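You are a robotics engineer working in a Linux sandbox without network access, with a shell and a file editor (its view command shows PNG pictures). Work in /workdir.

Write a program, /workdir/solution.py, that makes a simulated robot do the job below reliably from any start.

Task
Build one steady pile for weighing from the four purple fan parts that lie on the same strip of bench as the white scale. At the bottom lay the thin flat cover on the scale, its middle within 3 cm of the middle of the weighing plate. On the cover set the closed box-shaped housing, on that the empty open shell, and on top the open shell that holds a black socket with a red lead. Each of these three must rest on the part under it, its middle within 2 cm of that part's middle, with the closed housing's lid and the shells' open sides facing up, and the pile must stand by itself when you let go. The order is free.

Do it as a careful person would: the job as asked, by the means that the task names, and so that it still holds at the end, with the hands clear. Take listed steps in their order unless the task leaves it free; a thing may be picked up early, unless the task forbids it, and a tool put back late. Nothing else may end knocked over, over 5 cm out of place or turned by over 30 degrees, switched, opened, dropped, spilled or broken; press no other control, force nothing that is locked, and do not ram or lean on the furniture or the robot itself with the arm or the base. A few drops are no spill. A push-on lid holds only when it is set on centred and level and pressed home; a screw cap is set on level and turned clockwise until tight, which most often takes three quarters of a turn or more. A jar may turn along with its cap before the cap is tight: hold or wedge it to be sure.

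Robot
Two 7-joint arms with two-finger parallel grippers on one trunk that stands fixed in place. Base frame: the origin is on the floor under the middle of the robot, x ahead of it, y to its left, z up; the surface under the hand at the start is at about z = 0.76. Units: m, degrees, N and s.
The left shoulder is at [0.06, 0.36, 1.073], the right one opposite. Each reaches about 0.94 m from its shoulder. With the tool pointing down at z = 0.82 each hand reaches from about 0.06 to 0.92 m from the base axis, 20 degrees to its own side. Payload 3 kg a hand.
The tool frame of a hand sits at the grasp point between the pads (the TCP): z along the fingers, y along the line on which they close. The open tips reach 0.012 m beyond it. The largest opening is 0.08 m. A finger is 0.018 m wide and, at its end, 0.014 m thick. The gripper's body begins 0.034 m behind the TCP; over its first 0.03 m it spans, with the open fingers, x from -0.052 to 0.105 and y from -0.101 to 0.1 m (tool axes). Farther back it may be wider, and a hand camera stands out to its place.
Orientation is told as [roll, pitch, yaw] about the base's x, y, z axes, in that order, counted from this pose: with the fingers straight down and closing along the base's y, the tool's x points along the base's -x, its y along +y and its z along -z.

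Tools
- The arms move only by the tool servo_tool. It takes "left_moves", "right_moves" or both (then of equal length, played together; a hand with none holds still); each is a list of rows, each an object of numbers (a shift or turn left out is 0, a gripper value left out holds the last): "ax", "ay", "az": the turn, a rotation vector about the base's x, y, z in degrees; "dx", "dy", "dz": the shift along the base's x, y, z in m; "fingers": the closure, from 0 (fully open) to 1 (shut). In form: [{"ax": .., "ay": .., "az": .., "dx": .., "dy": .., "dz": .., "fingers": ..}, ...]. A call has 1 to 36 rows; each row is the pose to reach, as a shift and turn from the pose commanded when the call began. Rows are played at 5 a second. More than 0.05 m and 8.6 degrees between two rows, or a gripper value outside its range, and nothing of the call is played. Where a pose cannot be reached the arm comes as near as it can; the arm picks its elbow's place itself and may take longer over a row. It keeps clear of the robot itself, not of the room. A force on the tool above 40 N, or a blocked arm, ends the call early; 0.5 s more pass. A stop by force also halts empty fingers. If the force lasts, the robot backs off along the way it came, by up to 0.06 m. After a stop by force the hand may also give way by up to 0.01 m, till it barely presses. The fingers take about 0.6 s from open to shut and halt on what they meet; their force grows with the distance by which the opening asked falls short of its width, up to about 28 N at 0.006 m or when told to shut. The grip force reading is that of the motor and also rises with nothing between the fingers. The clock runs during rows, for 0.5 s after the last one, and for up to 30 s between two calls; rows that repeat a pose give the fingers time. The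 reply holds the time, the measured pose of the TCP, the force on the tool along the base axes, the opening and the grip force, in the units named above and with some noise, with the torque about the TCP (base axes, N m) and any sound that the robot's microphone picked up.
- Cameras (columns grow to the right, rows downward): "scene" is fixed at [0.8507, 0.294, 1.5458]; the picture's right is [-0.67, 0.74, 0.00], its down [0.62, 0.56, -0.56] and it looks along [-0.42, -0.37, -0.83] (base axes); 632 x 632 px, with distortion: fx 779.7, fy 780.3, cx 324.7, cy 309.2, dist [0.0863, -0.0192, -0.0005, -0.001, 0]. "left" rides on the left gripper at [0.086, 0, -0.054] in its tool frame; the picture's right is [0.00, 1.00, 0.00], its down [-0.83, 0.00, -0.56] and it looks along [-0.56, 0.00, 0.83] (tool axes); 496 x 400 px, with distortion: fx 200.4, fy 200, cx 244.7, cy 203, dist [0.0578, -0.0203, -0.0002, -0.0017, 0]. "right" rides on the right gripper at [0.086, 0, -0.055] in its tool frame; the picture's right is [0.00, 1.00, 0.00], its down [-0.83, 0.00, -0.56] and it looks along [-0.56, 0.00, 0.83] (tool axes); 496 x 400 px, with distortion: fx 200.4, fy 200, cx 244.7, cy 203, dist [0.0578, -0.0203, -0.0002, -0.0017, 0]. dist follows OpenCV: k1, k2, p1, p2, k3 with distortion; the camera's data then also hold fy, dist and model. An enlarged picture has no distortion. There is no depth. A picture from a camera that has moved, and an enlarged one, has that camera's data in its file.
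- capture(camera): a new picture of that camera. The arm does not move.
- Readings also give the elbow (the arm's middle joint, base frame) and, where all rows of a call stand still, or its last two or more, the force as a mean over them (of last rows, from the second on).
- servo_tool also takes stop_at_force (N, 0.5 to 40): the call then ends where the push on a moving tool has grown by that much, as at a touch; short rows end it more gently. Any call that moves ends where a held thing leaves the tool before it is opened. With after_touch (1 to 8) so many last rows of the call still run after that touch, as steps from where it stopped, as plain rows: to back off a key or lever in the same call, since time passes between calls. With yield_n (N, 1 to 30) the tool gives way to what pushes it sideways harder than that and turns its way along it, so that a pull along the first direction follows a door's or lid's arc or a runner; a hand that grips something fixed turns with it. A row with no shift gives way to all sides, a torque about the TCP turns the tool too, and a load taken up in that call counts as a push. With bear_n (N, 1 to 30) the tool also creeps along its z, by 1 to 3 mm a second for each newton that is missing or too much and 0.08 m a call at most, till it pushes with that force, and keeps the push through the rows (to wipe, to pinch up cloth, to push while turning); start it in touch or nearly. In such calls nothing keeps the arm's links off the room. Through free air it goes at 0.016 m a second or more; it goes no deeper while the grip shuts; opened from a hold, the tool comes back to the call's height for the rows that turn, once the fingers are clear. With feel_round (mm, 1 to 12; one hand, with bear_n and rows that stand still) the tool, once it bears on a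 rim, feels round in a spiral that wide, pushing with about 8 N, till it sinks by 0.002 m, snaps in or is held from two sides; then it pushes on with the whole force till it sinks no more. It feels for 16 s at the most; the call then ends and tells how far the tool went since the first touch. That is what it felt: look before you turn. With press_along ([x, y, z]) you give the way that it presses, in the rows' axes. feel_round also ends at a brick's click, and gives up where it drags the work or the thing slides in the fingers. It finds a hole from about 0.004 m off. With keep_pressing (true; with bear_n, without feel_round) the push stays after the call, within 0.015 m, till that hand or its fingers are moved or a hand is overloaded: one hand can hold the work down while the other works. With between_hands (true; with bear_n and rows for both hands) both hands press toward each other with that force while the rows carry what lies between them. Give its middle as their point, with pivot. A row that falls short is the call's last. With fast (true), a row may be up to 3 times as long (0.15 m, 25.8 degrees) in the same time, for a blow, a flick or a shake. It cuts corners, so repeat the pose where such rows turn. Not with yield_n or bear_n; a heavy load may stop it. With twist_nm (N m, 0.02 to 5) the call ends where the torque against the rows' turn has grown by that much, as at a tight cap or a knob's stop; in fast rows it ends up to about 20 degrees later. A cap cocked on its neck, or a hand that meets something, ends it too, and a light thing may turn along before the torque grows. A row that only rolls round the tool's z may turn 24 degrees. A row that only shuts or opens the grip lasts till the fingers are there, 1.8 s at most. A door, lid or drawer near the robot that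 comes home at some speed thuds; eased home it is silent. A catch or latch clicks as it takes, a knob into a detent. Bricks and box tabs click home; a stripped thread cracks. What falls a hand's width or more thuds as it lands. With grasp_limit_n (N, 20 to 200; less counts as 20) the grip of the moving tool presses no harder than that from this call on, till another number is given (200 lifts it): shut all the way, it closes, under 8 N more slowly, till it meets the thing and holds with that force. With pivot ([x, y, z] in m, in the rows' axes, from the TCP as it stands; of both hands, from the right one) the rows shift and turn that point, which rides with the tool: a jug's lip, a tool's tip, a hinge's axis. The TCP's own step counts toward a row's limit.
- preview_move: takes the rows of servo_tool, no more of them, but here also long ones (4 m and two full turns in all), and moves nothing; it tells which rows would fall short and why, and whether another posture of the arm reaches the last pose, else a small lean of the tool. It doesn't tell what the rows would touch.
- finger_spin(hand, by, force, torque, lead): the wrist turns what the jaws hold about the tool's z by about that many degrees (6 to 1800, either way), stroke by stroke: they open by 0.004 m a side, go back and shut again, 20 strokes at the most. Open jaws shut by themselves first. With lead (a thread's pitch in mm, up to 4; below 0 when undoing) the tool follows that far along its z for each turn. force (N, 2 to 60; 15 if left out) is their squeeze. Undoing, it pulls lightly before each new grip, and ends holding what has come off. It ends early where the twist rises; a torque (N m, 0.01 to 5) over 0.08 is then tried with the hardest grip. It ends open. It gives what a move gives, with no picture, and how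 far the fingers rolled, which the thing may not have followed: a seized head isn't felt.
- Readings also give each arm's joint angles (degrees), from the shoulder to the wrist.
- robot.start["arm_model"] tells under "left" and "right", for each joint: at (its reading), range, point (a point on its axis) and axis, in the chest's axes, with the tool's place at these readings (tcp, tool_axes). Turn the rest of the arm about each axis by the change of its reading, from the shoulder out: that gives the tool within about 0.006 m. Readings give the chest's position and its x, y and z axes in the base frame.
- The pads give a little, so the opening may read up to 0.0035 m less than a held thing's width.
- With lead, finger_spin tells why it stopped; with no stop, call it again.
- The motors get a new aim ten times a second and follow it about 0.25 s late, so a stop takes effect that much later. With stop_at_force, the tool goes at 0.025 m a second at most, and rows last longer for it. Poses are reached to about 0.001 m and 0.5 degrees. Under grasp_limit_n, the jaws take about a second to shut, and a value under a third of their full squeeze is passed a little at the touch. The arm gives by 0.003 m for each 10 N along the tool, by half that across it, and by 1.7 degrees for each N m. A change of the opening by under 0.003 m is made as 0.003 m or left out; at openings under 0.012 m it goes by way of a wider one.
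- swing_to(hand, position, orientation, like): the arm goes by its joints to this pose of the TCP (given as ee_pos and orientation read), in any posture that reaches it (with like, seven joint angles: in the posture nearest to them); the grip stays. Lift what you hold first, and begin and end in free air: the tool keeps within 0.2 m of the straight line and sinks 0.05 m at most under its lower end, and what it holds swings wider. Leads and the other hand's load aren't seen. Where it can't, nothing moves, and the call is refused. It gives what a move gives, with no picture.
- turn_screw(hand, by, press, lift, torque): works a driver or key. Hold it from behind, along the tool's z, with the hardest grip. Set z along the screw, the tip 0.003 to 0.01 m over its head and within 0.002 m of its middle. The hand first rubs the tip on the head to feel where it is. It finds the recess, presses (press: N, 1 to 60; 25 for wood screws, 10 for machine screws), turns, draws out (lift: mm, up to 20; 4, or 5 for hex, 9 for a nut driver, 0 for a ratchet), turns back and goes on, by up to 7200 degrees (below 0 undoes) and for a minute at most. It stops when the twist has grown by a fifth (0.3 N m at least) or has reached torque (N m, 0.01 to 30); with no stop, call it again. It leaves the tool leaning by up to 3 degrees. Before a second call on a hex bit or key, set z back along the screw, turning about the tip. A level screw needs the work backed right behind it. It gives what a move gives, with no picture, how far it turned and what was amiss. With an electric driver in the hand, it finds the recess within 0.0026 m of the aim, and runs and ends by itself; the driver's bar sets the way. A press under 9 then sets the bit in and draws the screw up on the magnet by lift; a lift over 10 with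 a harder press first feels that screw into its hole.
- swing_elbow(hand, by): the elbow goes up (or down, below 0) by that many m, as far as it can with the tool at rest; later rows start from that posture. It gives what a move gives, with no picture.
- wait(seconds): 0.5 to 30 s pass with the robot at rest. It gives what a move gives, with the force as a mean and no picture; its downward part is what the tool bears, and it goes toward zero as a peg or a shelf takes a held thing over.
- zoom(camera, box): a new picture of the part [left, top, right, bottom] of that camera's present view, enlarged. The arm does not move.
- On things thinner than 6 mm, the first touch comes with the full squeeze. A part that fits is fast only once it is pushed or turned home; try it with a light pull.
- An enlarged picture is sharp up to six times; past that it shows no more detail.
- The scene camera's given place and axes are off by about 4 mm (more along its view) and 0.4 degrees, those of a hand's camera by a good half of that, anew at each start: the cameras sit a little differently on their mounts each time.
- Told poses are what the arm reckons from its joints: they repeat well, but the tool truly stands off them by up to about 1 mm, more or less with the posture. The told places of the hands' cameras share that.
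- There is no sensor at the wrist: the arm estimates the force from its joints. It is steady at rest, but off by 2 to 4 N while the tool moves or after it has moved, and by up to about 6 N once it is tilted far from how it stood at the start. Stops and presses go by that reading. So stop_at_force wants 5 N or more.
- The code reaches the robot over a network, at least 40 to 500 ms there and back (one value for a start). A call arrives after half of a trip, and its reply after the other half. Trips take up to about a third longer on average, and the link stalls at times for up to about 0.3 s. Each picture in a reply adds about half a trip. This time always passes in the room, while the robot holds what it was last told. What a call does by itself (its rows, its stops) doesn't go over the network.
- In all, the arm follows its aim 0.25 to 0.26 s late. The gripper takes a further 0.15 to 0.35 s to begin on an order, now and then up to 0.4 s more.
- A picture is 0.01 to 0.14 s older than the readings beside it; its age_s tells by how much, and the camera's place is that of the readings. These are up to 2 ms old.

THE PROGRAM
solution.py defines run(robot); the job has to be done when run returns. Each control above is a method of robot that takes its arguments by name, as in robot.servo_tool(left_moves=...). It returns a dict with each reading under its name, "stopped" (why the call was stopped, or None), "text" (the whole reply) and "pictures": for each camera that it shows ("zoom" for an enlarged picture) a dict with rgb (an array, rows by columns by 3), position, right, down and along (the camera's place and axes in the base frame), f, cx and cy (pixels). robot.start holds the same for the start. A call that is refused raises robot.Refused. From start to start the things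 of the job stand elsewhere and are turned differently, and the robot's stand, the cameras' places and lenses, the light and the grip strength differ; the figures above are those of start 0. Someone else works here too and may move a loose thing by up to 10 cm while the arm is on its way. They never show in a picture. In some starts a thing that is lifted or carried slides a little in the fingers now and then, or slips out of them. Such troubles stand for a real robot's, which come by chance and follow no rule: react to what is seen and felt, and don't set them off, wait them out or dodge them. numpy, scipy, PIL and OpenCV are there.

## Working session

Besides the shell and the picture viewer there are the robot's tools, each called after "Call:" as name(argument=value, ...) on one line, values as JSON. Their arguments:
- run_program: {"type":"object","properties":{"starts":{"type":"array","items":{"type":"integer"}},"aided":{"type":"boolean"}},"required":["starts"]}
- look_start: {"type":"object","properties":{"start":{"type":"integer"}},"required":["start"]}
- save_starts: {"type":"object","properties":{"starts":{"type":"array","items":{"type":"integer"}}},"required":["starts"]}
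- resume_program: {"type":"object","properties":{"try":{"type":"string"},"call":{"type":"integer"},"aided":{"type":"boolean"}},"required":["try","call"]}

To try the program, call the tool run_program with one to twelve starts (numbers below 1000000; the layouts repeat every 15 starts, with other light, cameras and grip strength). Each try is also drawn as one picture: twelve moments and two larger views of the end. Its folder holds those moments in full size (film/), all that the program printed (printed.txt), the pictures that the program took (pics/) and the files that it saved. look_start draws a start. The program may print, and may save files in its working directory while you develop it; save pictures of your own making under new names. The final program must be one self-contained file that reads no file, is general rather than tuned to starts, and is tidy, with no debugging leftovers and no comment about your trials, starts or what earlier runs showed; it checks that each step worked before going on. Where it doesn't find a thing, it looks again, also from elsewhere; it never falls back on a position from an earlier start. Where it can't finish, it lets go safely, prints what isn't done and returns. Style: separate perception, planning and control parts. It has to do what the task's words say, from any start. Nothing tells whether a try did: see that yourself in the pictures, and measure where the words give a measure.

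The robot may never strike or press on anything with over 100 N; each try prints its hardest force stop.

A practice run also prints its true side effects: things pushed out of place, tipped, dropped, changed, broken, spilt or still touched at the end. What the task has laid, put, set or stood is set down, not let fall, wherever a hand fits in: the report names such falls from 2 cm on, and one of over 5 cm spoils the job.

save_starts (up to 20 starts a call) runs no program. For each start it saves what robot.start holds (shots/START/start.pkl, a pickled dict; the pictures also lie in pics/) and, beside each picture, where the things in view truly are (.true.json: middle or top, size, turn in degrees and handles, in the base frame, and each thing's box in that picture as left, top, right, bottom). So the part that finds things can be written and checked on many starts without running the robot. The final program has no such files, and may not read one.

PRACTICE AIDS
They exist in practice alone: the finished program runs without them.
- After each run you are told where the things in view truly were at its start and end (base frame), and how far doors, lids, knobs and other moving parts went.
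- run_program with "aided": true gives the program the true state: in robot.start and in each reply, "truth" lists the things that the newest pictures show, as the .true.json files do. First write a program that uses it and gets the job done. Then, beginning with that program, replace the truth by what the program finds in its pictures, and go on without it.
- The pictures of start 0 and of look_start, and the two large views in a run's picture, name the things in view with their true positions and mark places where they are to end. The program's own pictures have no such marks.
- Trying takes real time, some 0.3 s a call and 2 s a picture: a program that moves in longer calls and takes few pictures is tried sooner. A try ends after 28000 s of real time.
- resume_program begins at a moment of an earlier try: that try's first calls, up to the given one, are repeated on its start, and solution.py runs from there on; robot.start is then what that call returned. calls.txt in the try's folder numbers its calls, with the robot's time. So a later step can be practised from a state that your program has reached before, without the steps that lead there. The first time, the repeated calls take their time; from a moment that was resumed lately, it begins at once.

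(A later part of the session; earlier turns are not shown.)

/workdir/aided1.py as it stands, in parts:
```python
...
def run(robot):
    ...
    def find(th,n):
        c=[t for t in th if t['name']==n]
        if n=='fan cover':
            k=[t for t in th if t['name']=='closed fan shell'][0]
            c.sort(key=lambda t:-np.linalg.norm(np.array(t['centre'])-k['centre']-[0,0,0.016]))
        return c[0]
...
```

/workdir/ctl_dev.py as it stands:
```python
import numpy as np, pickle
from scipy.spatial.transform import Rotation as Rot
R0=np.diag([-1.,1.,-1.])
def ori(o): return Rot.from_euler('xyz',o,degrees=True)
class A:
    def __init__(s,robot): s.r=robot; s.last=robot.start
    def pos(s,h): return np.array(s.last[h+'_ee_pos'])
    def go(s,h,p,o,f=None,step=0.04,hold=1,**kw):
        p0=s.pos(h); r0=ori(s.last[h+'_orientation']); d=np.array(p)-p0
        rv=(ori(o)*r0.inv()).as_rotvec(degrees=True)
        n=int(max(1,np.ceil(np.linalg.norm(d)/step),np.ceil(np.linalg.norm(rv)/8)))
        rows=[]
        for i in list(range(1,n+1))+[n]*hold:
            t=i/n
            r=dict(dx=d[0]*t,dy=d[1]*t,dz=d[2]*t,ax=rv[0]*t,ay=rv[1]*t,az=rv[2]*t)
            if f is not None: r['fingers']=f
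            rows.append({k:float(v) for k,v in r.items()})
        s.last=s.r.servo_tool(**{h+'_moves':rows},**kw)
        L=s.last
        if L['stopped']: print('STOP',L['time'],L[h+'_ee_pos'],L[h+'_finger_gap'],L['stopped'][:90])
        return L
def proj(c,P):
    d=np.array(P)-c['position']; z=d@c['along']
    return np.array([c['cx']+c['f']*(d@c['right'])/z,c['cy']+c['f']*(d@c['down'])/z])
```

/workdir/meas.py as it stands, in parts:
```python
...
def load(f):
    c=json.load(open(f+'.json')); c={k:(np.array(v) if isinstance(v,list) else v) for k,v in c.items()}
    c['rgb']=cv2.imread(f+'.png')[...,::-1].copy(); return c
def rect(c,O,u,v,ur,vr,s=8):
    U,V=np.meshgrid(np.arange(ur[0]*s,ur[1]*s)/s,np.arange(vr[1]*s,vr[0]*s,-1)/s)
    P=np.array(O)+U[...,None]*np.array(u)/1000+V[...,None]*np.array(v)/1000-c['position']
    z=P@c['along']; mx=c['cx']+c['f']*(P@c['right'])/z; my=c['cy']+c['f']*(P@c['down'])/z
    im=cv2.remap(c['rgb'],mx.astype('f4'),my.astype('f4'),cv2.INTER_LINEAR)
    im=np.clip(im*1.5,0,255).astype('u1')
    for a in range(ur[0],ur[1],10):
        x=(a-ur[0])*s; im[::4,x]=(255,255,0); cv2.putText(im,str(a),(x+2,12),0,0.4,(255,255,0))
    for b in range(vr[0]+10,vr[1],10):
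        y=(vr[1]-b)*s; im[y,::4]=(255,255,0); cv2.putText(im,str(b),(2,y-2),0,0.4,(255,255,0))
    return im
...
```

View /workdir/v/a.png

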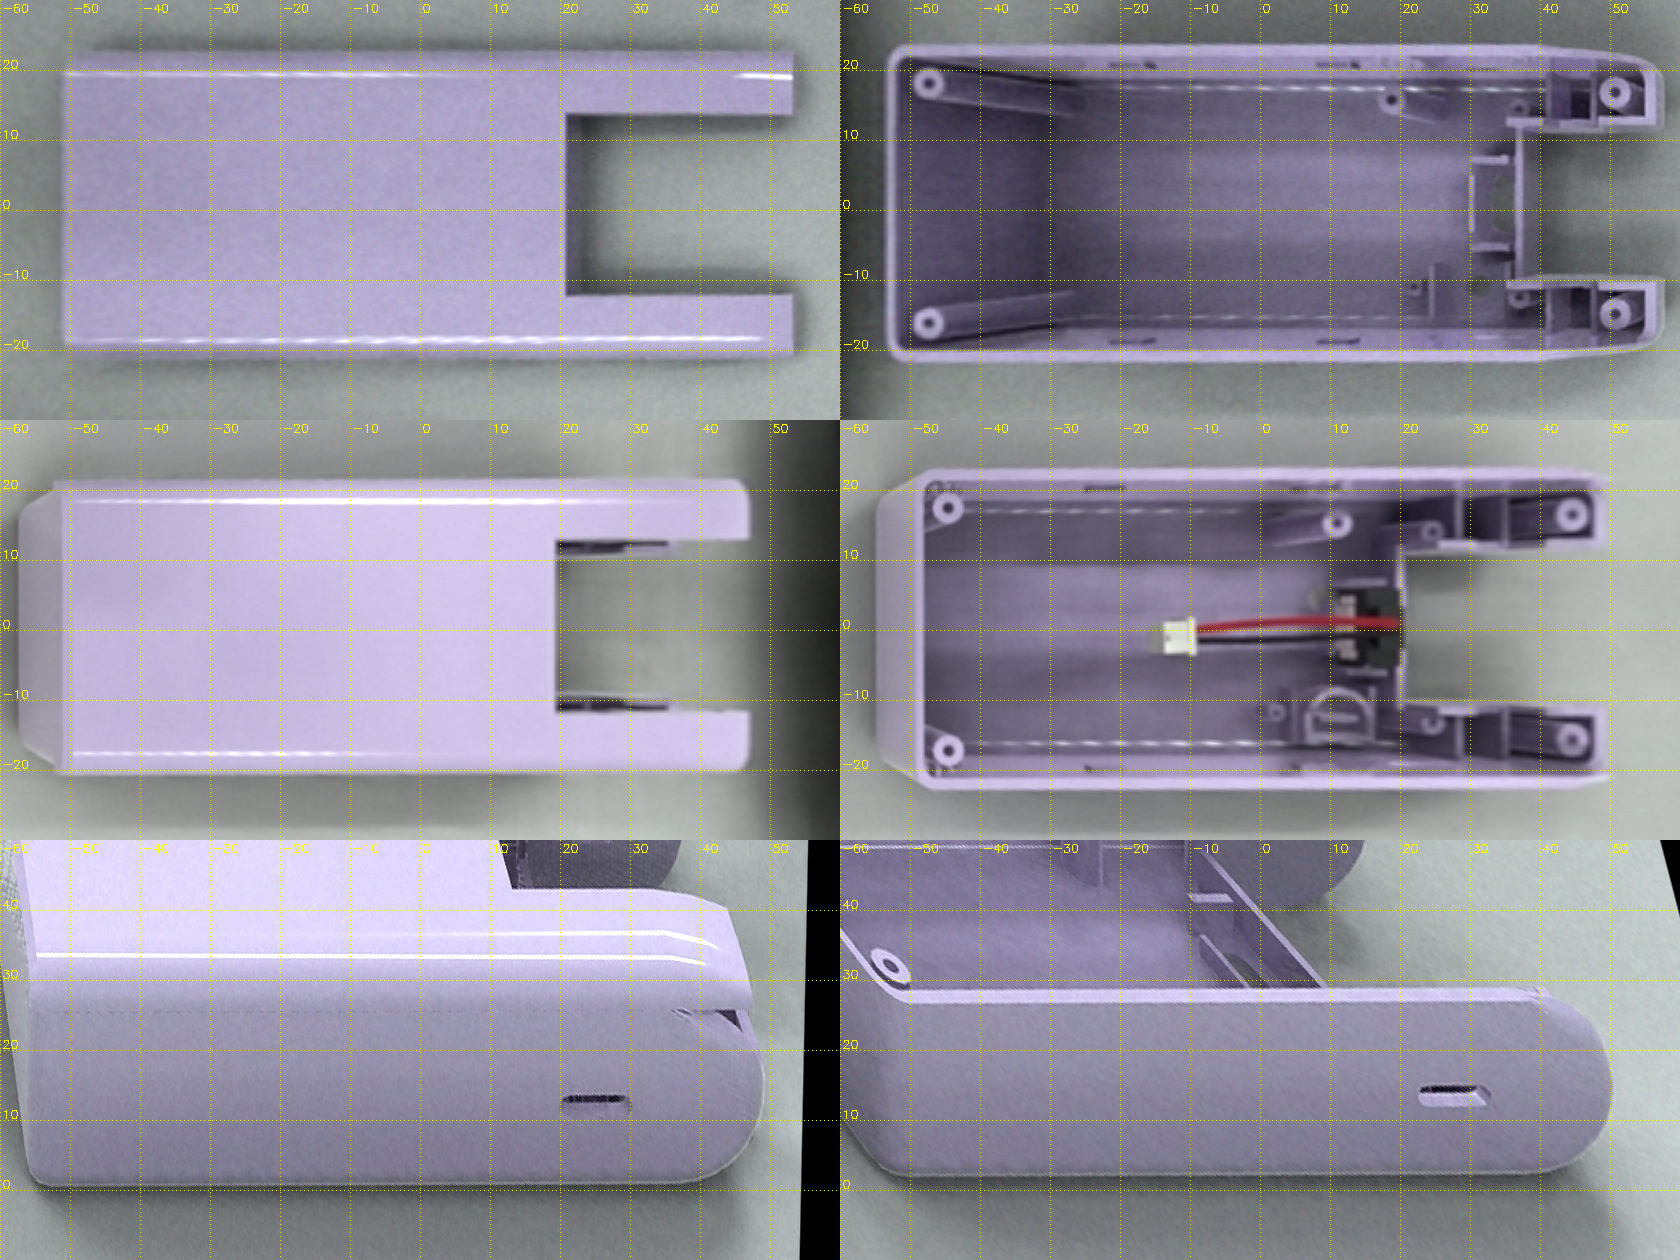

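Call:
save_starts(starts=[15,16,17,18,19,20,21,22,23,24,25,26,27,28,29,30,31,32,33,34])

```text
shots/15: start.pkl, pics/000_scene.true.json, pics/000_right.true.json, pics/000_left.true.json
shots/16: start.pkl, pics/000_scene.true.json, pics/000_right.true.json, pics/000_left.true.json
shots/17: start.pkl, pics/000_scene.true.json, pics/000_right.true.json, pics/000_left.true.json
shots/18: start.pkl, pics/000_scene.true.json, pics/000_right.true.json, pics/000_left.true.json
shots/19: start.pkl, pics/000_scene.true.json, pics/000_right.true.json, pics/000_left.true.json
shots/20: start.pkl, pics/000_scene.true.json, pics/000_right.true.json, pics/000_left.true.json
shots/21: start.pkl, pics/000_scene.true.json, pics/000_right.true.json, pics/000_left.true.json
shots/22: start.pkl, pics/000_scene.true.json, pics/000_right.true.json, pics/000_left.true.json
shots/23: start.pkl, pics/000_scene.true.json, pics/000_right.true.json, pics/000_left.true.json
shots/24: start.pkl, pics/000_scene.true.json, pics/000_right.true.json, pics/000_left.true.json
shots/25: start.pkl, pics/000_scene.true.json, pics/000_right.true.json, pics/000_left.true.json
shots/26: start.pkl, pics/000_scene.true.json, pics/000_right.true.json, pics/000_left.true.json
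shots/27: start.pkl, pics/000_scene.true.json, pics/000_right.true.json, pics/000_left.true.json
shots/28: start.pkl, pics/000_scene.true.json, pics/000_right.true.json, pics/000_left.true.json
shots/29: start.pkl, pics/000_scene.true.json, pics/000_right.true.json, pics/000_left.true.json
shots/30: start.pkl, pics/000_scene.true.json, pics/000_right.true.json, pics/000_left.true.json
shots/31: start.pkl, pics/000_scene.true.json, pics/000_right.true.json, pics/000_left.true.json
shots/32: start.pkl, pics/000_scene.true.json, pics/000_right.true.json, pics/000_left.true.json
shots/33: start.pkl, pics/000_scene.true.json, pics/000_right.true.json, pics/000_left.true.json
shots/34: start.pkl, pics/000_scene.true.json, pics/000_right.true.json, pics/000_left.true.json
```

```bash
cd /workdir; cat > col.py <<'EOF'
import pickle,json,numpy as np,cv2
from meas import *
def proj(c,P):
    d=np.array(P)-c['position']; z=d@c['along']; x=(d@c['right'])/z; y=(d@c['down'])/z
    k=c.get('dist',np.zeros(5)); r=x*x+y*y; g=1+k[0]*r+k[1]*r*r
    return np.stack([c['cx']+c['f']*x*g,c['cy']+c.get('fy',c['f'])*y*g],-1)
def patch(c,P,r=1):
    u,v=np.round(proj(c,P)).astype(int)
    if not(r<=u<c['rgb'].shape[1]-r and r<=v<c['rgb'].shape[0]-r): return np.full(3,np.nan)
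    return c['rgb'][v-r:v+r+1,u-r:u+r+1].reshape(-1,3).mean(0)
ch=lambda p:np.log(p[[0,2]]/p[1])
for s in range(35):
    d=pickle.load(open(f'shots/{s}/start.pkl','rb'))
    T=json.load(open(f'shots/{s}/pics/000_scene.true.json'))['things']
    cov=[np.array(t['centre']) for t in T if t['name']=='fan cover' and t['centre'][2]<0.77][0]
    sh=[np.array(t['centre']) for t in T if t['name']=='fan shell'][0]
    sc=[np.array(t['centre']) for t in T if t['name']=='kitchen scale'][0]
    o=f'{s:2d}'
    for cam in ['scene','left']:
        c=d['pictures'][cam]
        b=patch(c,[sc[0]-0.05,sc[1]-0.15,0.76],3); p=patch(c,cov+[0,-0.015,0.003]); q=patch(c,sh+[0,-0.015,0.01]); w=patch(c,sc+[0,0,0.009],3)
        o+=f' | b {b[1]:3.0f} {np.round(ch(b),2)} cov {p[1]:3.0f} {np.round(ch(p)-ch(b),2)} sh {q[1]:3.0f} {np.round(ch(q)-ch(b),2)} sc {w[1]:3.0f}'
    print(o)
EOF
python3 col.py
```

```text
 0 | b 163 [-0.03  0.01] cov 138 [0.07 0.19] sh  91 [0.08 0.23] sc 169 | b 172 [-0.05  0.01] cov 164 [0.07 0.18] sh  46 [0.06 0.24] sc 193
 1 | b 176 [ 0.06 -0.1 ] cov 170 [0.08 0.18] sh  98 [0.09 0.23] sc 194 | b nan [nan nan] cov 139 [nan nan] sh  88 [nan nan] sc 164
 2 | b 191 [ 0.02 -0.08] cov 189 [0.07 0.19] sh 149 [0.07 0.2 ] sc 214 | b nan [nan nan] cov 168 [nan nan] sh  82 [nan nan] sc 180
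 3 | b 195 [ 0.   -0.03] cov 152 [0.07 0.18] sh 108 [0.09 0.23] sc 188 | b 145 [-0.   -0.03] cov 134 [0.06 0.17] sh  49 [0.13 0.27] sc 162
 4 | b 136 [ 0.06 -0.06] cov 119 [0.06 0.17] sh  77 [0.09 0.21] sc 129 | b nan [nan nan] cov 130 [nan nan] sh  31 [nan nan] sc 138
 5 | b 165 [-0.02 -0.03] cov 147 [0.08 0.19] sh  96 [0.09 0.23] sc 179 | b nan [nan nan] cov 145 [nan nan] sh  41 [nan nan] sc 170
 6 | b 177 [ 0.05 -0.1 ] cov 171 [0.07 0.18] sh 147 [0.07 0.16] sc 192 | b nan [nan nan] cov 166 [nan nan] sh  89 [nan nan] sc 187
 7 | b 182 [-0.01 -0.05] cov 175 [0.08 0.18] sh 112 [0.08 0.24] sc 190 | b nan [nan nan] cov 149 [nan nan] sh  41 [nan nan] sc 169
 8 | b 161 [-0.03 -0.01] cov 142 [0.07 0.18] sh  92 [0.09 0.24] sc 174 | b nan [nan nan] cov 144 [nan nan] sh  49 [nan nan] sc 149
 9 | b 178 [-0.04 -0.01] cov 182 [0.08 0.18] sh 110 [0.09 0.24] sc 190 | b nan [nan nan] cov 148 [nan nan] sh  39 [nan nan] sc 153
10 | b 162 [-0.02 -0.05] cov 156 [0.08 0.18] sh  84 [0.11 0.26] sc 179 | b nan [nan nan] cov 167 [nan nan] sh  45 [nan nan] sc 200
11 | b 166 [ 0.02 -0.04] cov 153 [0.06 0.17] sh  81 [0.11 0.25] sc 178 | b nan [nan nan] cov 146 [nan nan] sh  50 [nan nan] sc 167
12 | b 167 [ 0.02 -0.05] cov 163 [0.08 0.19] sh 106 [0.09 0.23] sc 178 | b nan [nan nan] cov 161 [nan nan] sh  31 [nan nan] sc 162
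13 | b 189 [-0.04 -0.06] cov 197 [0.06 0.16] sh 132 [0.09 0.22] sc 206 | b nan [nan nan] cov 138 [nan nan] sh  70 [nan nan] sc 159
14 | b 139 [-0.   -0.02] cov 141 [0.08 0.19] sh  98 [0.1  0.24] sc 168 | b nan [nan nan] cov 138 [nan nan] sh  94 [nan nan] sc 163
15 | b 156 [-0.   -0.03] cov 144 [0.08 0.18] sh  89 [0.1  0.23] sc 166 | b nan [nan nan] cov 149 [nan nan] sh  69 [nan nan] sc nan
16 | b 161 [-0.03  0.01] cov 162 [0.08 0.17] sh 101 [0.1  0.24] sc 181 | b nan [nan nan] cov 143 [nan nan] sh  75 [nan nan] sc 166
17 | b 150 [ 0.01 -0.05] cov 129 [0.07 0.17] sh  76 [0.08 0.22] sc 143 | b nan [nan nan] cov 108 [nan nan] sh  50 [nan nan] sc 129
18 | b 178 [-0.01 -0.02] cov 166 [0.07 0.18] sh 104 [0.08 0.24] sc 193 | b nan [nan nan] cov 160 [nan nan] sh 105 [nan nan] sc 184
19 | b 156 [-0.01 -0.  ] cov 172 [0.05 0.13] sh  96 [0.08 0.2 ] sc 152 | b 152 [ 0.03 -0.04] cov 143 [0.07 0.19] sh  68 [0.1  0.23] sc 161
20 | b 171 [ 0.02 -0.06] cov 174 [0.08 0.18] sh  90 [0.1  0.25] sc 174 | b nan [nan nan] cov 163 [nan nan] sh  39 [nan nan] sc 168
21 | b 158 [-0.01  0.  ] cov 154 [0.08 0.19] sh  76 [0.1  0.24] sc 183 | b nan [nan nan] cov 147 [nan nan] sh  87 [nan nan] sc 174Traceback (most recent call last):
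  File "/workdir/col.py", line 17, in <module>
    sc=[np.array(t['centre']) for t in T if t['name']=='kitchen scale'][0]
       ~~~~~~~~~~~~~~~~~~~~~~~~~~~~~~~~~~~~~~~~~~~~~~~~~~~~~~~~~~~~~~~~^^^
IndexError: list index out of range
```

```bash
cd /workdir; cat > col2.py <<'EOF'
import pickle,json,numpy as np,cv2,sys
def score(rgb):
    I=cv2.GaussianBlur(rgb.astype('f4'),(0,0),0.8)+3
    a=np.log(I[...,0]/I[...,1]); b=np.log(I[...,2]/I[...,1])
    g=I[...,1]; m=(g>np.percentile(g,50))&(I.max(-1)<250)
    a=a-np.median(a[m]); b=b-np.median(b[m])
    return (a*0.075+b*0.18)/(0.075**2+0.18**2),a,b
ims=[]
for s in [0,3,4,11,13,19,22,23,24,27,30,33]:
    d=pickle.load(open(f'shots/{s}/start.pkl','rb'))
    rgb=d['pictures']['scene']['rgb']
    p,a,b=score(rgb)
    v=np.clip(p*200,0,255).astype('u1'); v=np.dstack([v,v,v]); v[(p>0.5)&(a>0.02)]=(255,0,255)
    im=(0.7*v+0.3*rgb).astype('u1')
    ims.append(cv2.resize(im,(420,420),interpolation=cv2.INTER_AREA))
cv2.imwrite('v/a.png',np.vstack([np.hstack(ims[i:i+4]) for i in (0,4,8)])[...,::-1])
EOF
python3 col2.py;  python3 -c "
import json,pickle,numpy as np
for s in range(15,35):
    d=pickle.load(open(f'shots/{s}/start.pkl','rb'))
    T={}
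    for c in ['scene','left','right']:
        for t in json.load(open(f'shots/{s}/pics/000_{c}.true.json'))['things']:
            T[(t['name'],tuple(t.get('centre',t.get('top'))))]=t.get('yaw')
    print(s,[(k[0][-5:],k[1],y) for k,y in T.items() if k[0] in('kitchen scale','fan cover') and k[1][2]<0.78],d['pictures']['scene']['position'],d['pictures']['scene']['f'])
"
```

```text
15 [('cover', (0.541, 0.235, 0.763), 90.0), ('scale', (0.58, 0.0, 0.769), 90.0)] [0.9534 0.2151 1.5251] 744.1
16 [('cover', (0.513, 0.145, 0.763), 90.0), ('scale', (0.63, -0.05, 0.769), 90.0)] [ 1.1584 -0.1906  1.3383] 590.5
17 [('cover', (0.562, 0.143, 0.763), 90.0), ('scale', (0.68, -0.05, 0.769), 90.0)] [ 0.8665 -0.5464  1.4625] 640.8
18 [('cover', (0.663, 0.137, 0.763), 90.0), ('scale', (0.68, -0.1, 0.769), 90.0)] [ 1.0917 -0.4669  1.4203] 735.2
19 [('cover', (0.597, 0.13, 0.763), 90.0), ('scale', (0.63, -0.05, 0.769), 90.0)] [ 0.9547 -0.4354  1.4686] 701.9
20 [('cover', (0.527, 0.248, 0.763), 90.0), ('scale', (0.63, -0.05, 0.769), 90.0)] [ 1.1328 -0.0935  1.4386] 624.4
21 [('cover', (0.496, 0.149, 0.763), 90.0), ('scale', (0.58, 0.0, 0.769), 90.0)] [ 0.4427 -0.588   1.4698] 701.9
22 [('cover', (0.528, 0.287, 0.763), 90.0)] [ 0.995  -0.103   1.5596] 649.9
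23 [('cover', (0.605, 0.179, 0.763), 90.0), ('scale', (0.63, -0.05, 0.769), 90.0)] [-0.0618 -0.8576  1.4859] 852.9
24 [('cover', (0.584, 0.303, 0.763), 90.0), ('scale', (0.63, 0.0, 0.769), 90.0)] [ 1.0421 -0.4407  1.355 ] 743.0
25 [('cover', (0.52, 0.121, 0.763), 90.0), ('scale', (0.63, -0.05, 0.769), 90.0)] [ 1.1919 -0.6706  1.5934] 852.9
26 [('cover', (0.524, 0.1, 0.763), 90.0), ('scale', (0.58, -0.05, 0.769), 90.0)] [ 0.2104 -0.7344  1.2952] 790.9
27 [('cover', (0.653, 0.283, 0.763), 90.0), ('scale', (0.68, 0.0, 0.769), 90.0)] [ 1.2618 -0.0167  1.3631] 617.5
28 [('cover', (0.523, 0.113, 0.763), 90.0), ('scale', (0.63, -0.05, 0.769), 90.0)] [0.7235 0.3226 1.5553] 773.0
29 [('cover', (0.506, 0.179, 0.763), 90.0), ('scale', (0.58, -0.05, 0.769), 90.0)] [1.0319 0.0254 1.465 ] 618.6
30 [('cover', (0.541, 0.235, 0.763), 90.0), ('scale', (0.58, 0.0, 0.769), 90.0)] [0.9594 0.0896 1.5375] 698.9
31 [('cover', (0.513, 0.145, 0.763), 90.0), ('scale', (0.63, -0.05, 0.769), 90.0)] [ 1.0518 -0.1     1.4827] 684.3
32 [('cover', (0.562, 0.143, 0.763), 90.0), ('scale', (0.68, -0.05, 0.769), 90.0)] [ 1.1392 -0.4143  1.309 ] 718.6
33 [('cover', (0.663, 0.137, 0.763), 90.0), ('scale', (0.68, -0.1, 0.769), 90.0)] [ 1.108  -0.004   1.5067] 645.8
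34 [('cover', (0.597, 0.131, 0.763), 90.0), ('scale', (0.63, -0.05, 0.769), 90.0)] [0.9686 0.2903 1.454 ] 814.3
```

View /workdir/v/a.png

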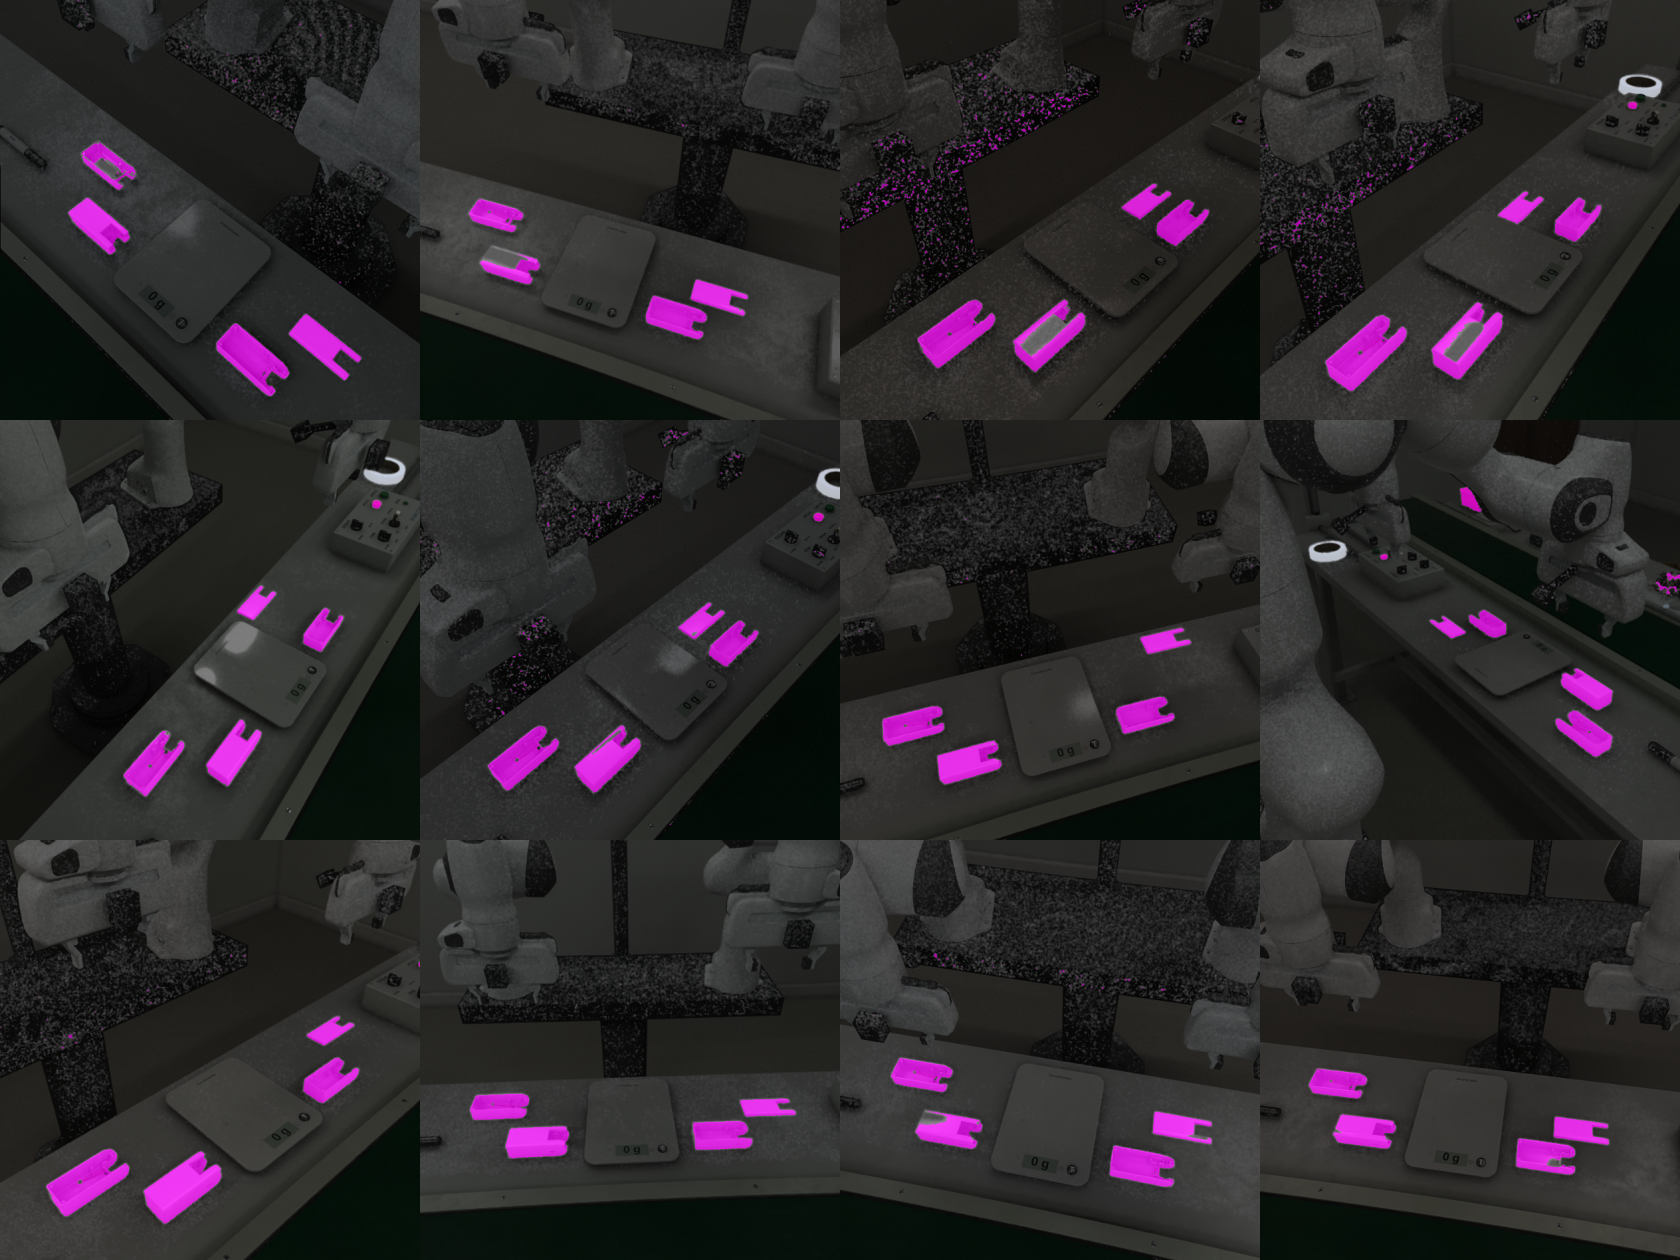

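```bash
cd /workdir; cat ctl_dev.py > solution.py; cat >> solution.py <<'EOF'
def run(robot):
    a=A(robot); log=[]; known={}
    def upd(th):
        cl=[t for t in th if t['name']=='closed fan shell']
        for t in th:
            n=t['name']
            if n=='fan cover':
                k=cl[0] if cl else known.get('closed fan shell')
                if k is not None and np.linalg.norm(np.array(t['centre'])-k['centre']-[0,0,0.016])<0.008: n='lid'
            known[n]=t
    def snap(h,tag,box=None):
        r=robot.capture(camera=h) if box is None else robot.zoom(camera=h,box=box)
        upd(r['truth'])
        log.append(dict(tag=tag,hand=h,pic=r['pictures'][h if box is None else 'zoom'],truth={k:dict(v) for k,v in known.items()},read={k:v for k,v in a.last.items() if k.startswith(h)}))
        return log[-1]['pic']
    upd(robot.start['truth'])
    def survey(tag):
        pan=np.array(known['kitchen scale pan']['top'])
        for h,s in(('left',1),('right',-1)):
            a.go(h,[pan[0]-0.04,pan[1]+s*0.19,0.97],[0,0,0],f=0)
        for h in('left','right'):
            c=snap(h,tag)
    top=0.778
    for n,h,yaw,yaw2,H,gz in [('fan cover','left',90,0,0.0058,0.0008),('closed fan shell','right',90,0,0.033,0.003),('fan shell','left',-90,0,0.027,0.003),('wired fan shell','right',90,90,0.027,0.003)]:
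      other='left' if h=='right' else 'right'
      for attempt in range(3):
        survey('survey '+n)
        t=known[n]; p=np.array(t['centre']); o=[0,0,yaw+(t['yaw']-90+90)%180-90]
        print(n,attempt,t['centre'],t['yaw'],t['tilt'])
        if t['tilt']>10: pickle.dump(log,open('log.pkl','wb')); return
        x,y=p[0],p[1]-0.005; z0=t['foot_top_z'][0]
        a.go(h,[x,y,0.90],o,f=0.2); c=snap(h,'hover '+n)
        if 'wired' in n or n=='fan shell':
            u,v=proj(c,p); snap(h,'hoverzoom '+n,[int(u-60),int(v-60),int(u+60),int(v+60)])
        a.go(h,[x,y,z0+0.012+gz],o,step=0.02,stop_at_force=6); snap(h,'straddle '+n)
        if np.linalg.norm(p-known[n]['centre'])>0.003:
            print('  MOVED',known[n]['centre'],known[n]['yaw'],known[n]['tilt']); a.go(h,[x,y,0.90],o); continue
        a.go(h,a.pos(h),o,f=1,hold=4)
        zg=a.pos(h)[2]-z0
        def rel(tag):
            upd(a.last['truth']); u=known[n]
            print('   ',tag,a.last['time'],np.round(a.pos(h),3),'rel',np.round((u['centre']-a.pos(h))*1000),u['yaw'],u['tilt'],a.last[h+'_finger_gap'])
        pan=np.array(known['kitchen scale pan']['top'])
        B=np.array([pan[0],pan[1],top+zg+0.03])
        a.go(h,[x,y,B[2]],o,step=0.02); rel('lift')
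        lost=a.last[h+'_finger_gap']<0.035
        if not lost:
            snap(h,'held '+n); o=[0,0,yaw2]
            a.go(h,B,o,step=0.02); rel('over')
            lost=a.last[h+'_finger_gap']<0.035
        if not lost:
            snap(h,'over '+n); snap(other,'watch '+n)
            a.go(h,B-[0,0,0.036],o,step=0.004,stop_at_force=5); rel('touch')
        a.go(h,a.pos(h),a.last[h+'_orientation'],f=0.2,hold=3)
        a.go(h,[*a.pos(h)[:2],0.95],a.last[h+'_orientation'],step=0.02)
        if not lost: break
      top+=H
    survey('final')
    for n,t in known.items():
        if 'fan' in n: print('END',n,t['centre'],t['yaw'],t['tilt'])
    pickle.dump(log,open('log.pkl','wb'))
EOF
sed -i "s/if L\['stopped'\]: print/if L['stopped'] and 'as much as' not in L['stopped']: print/" solution.py; cp solution.py collect.py
```

```text
(no output)
```

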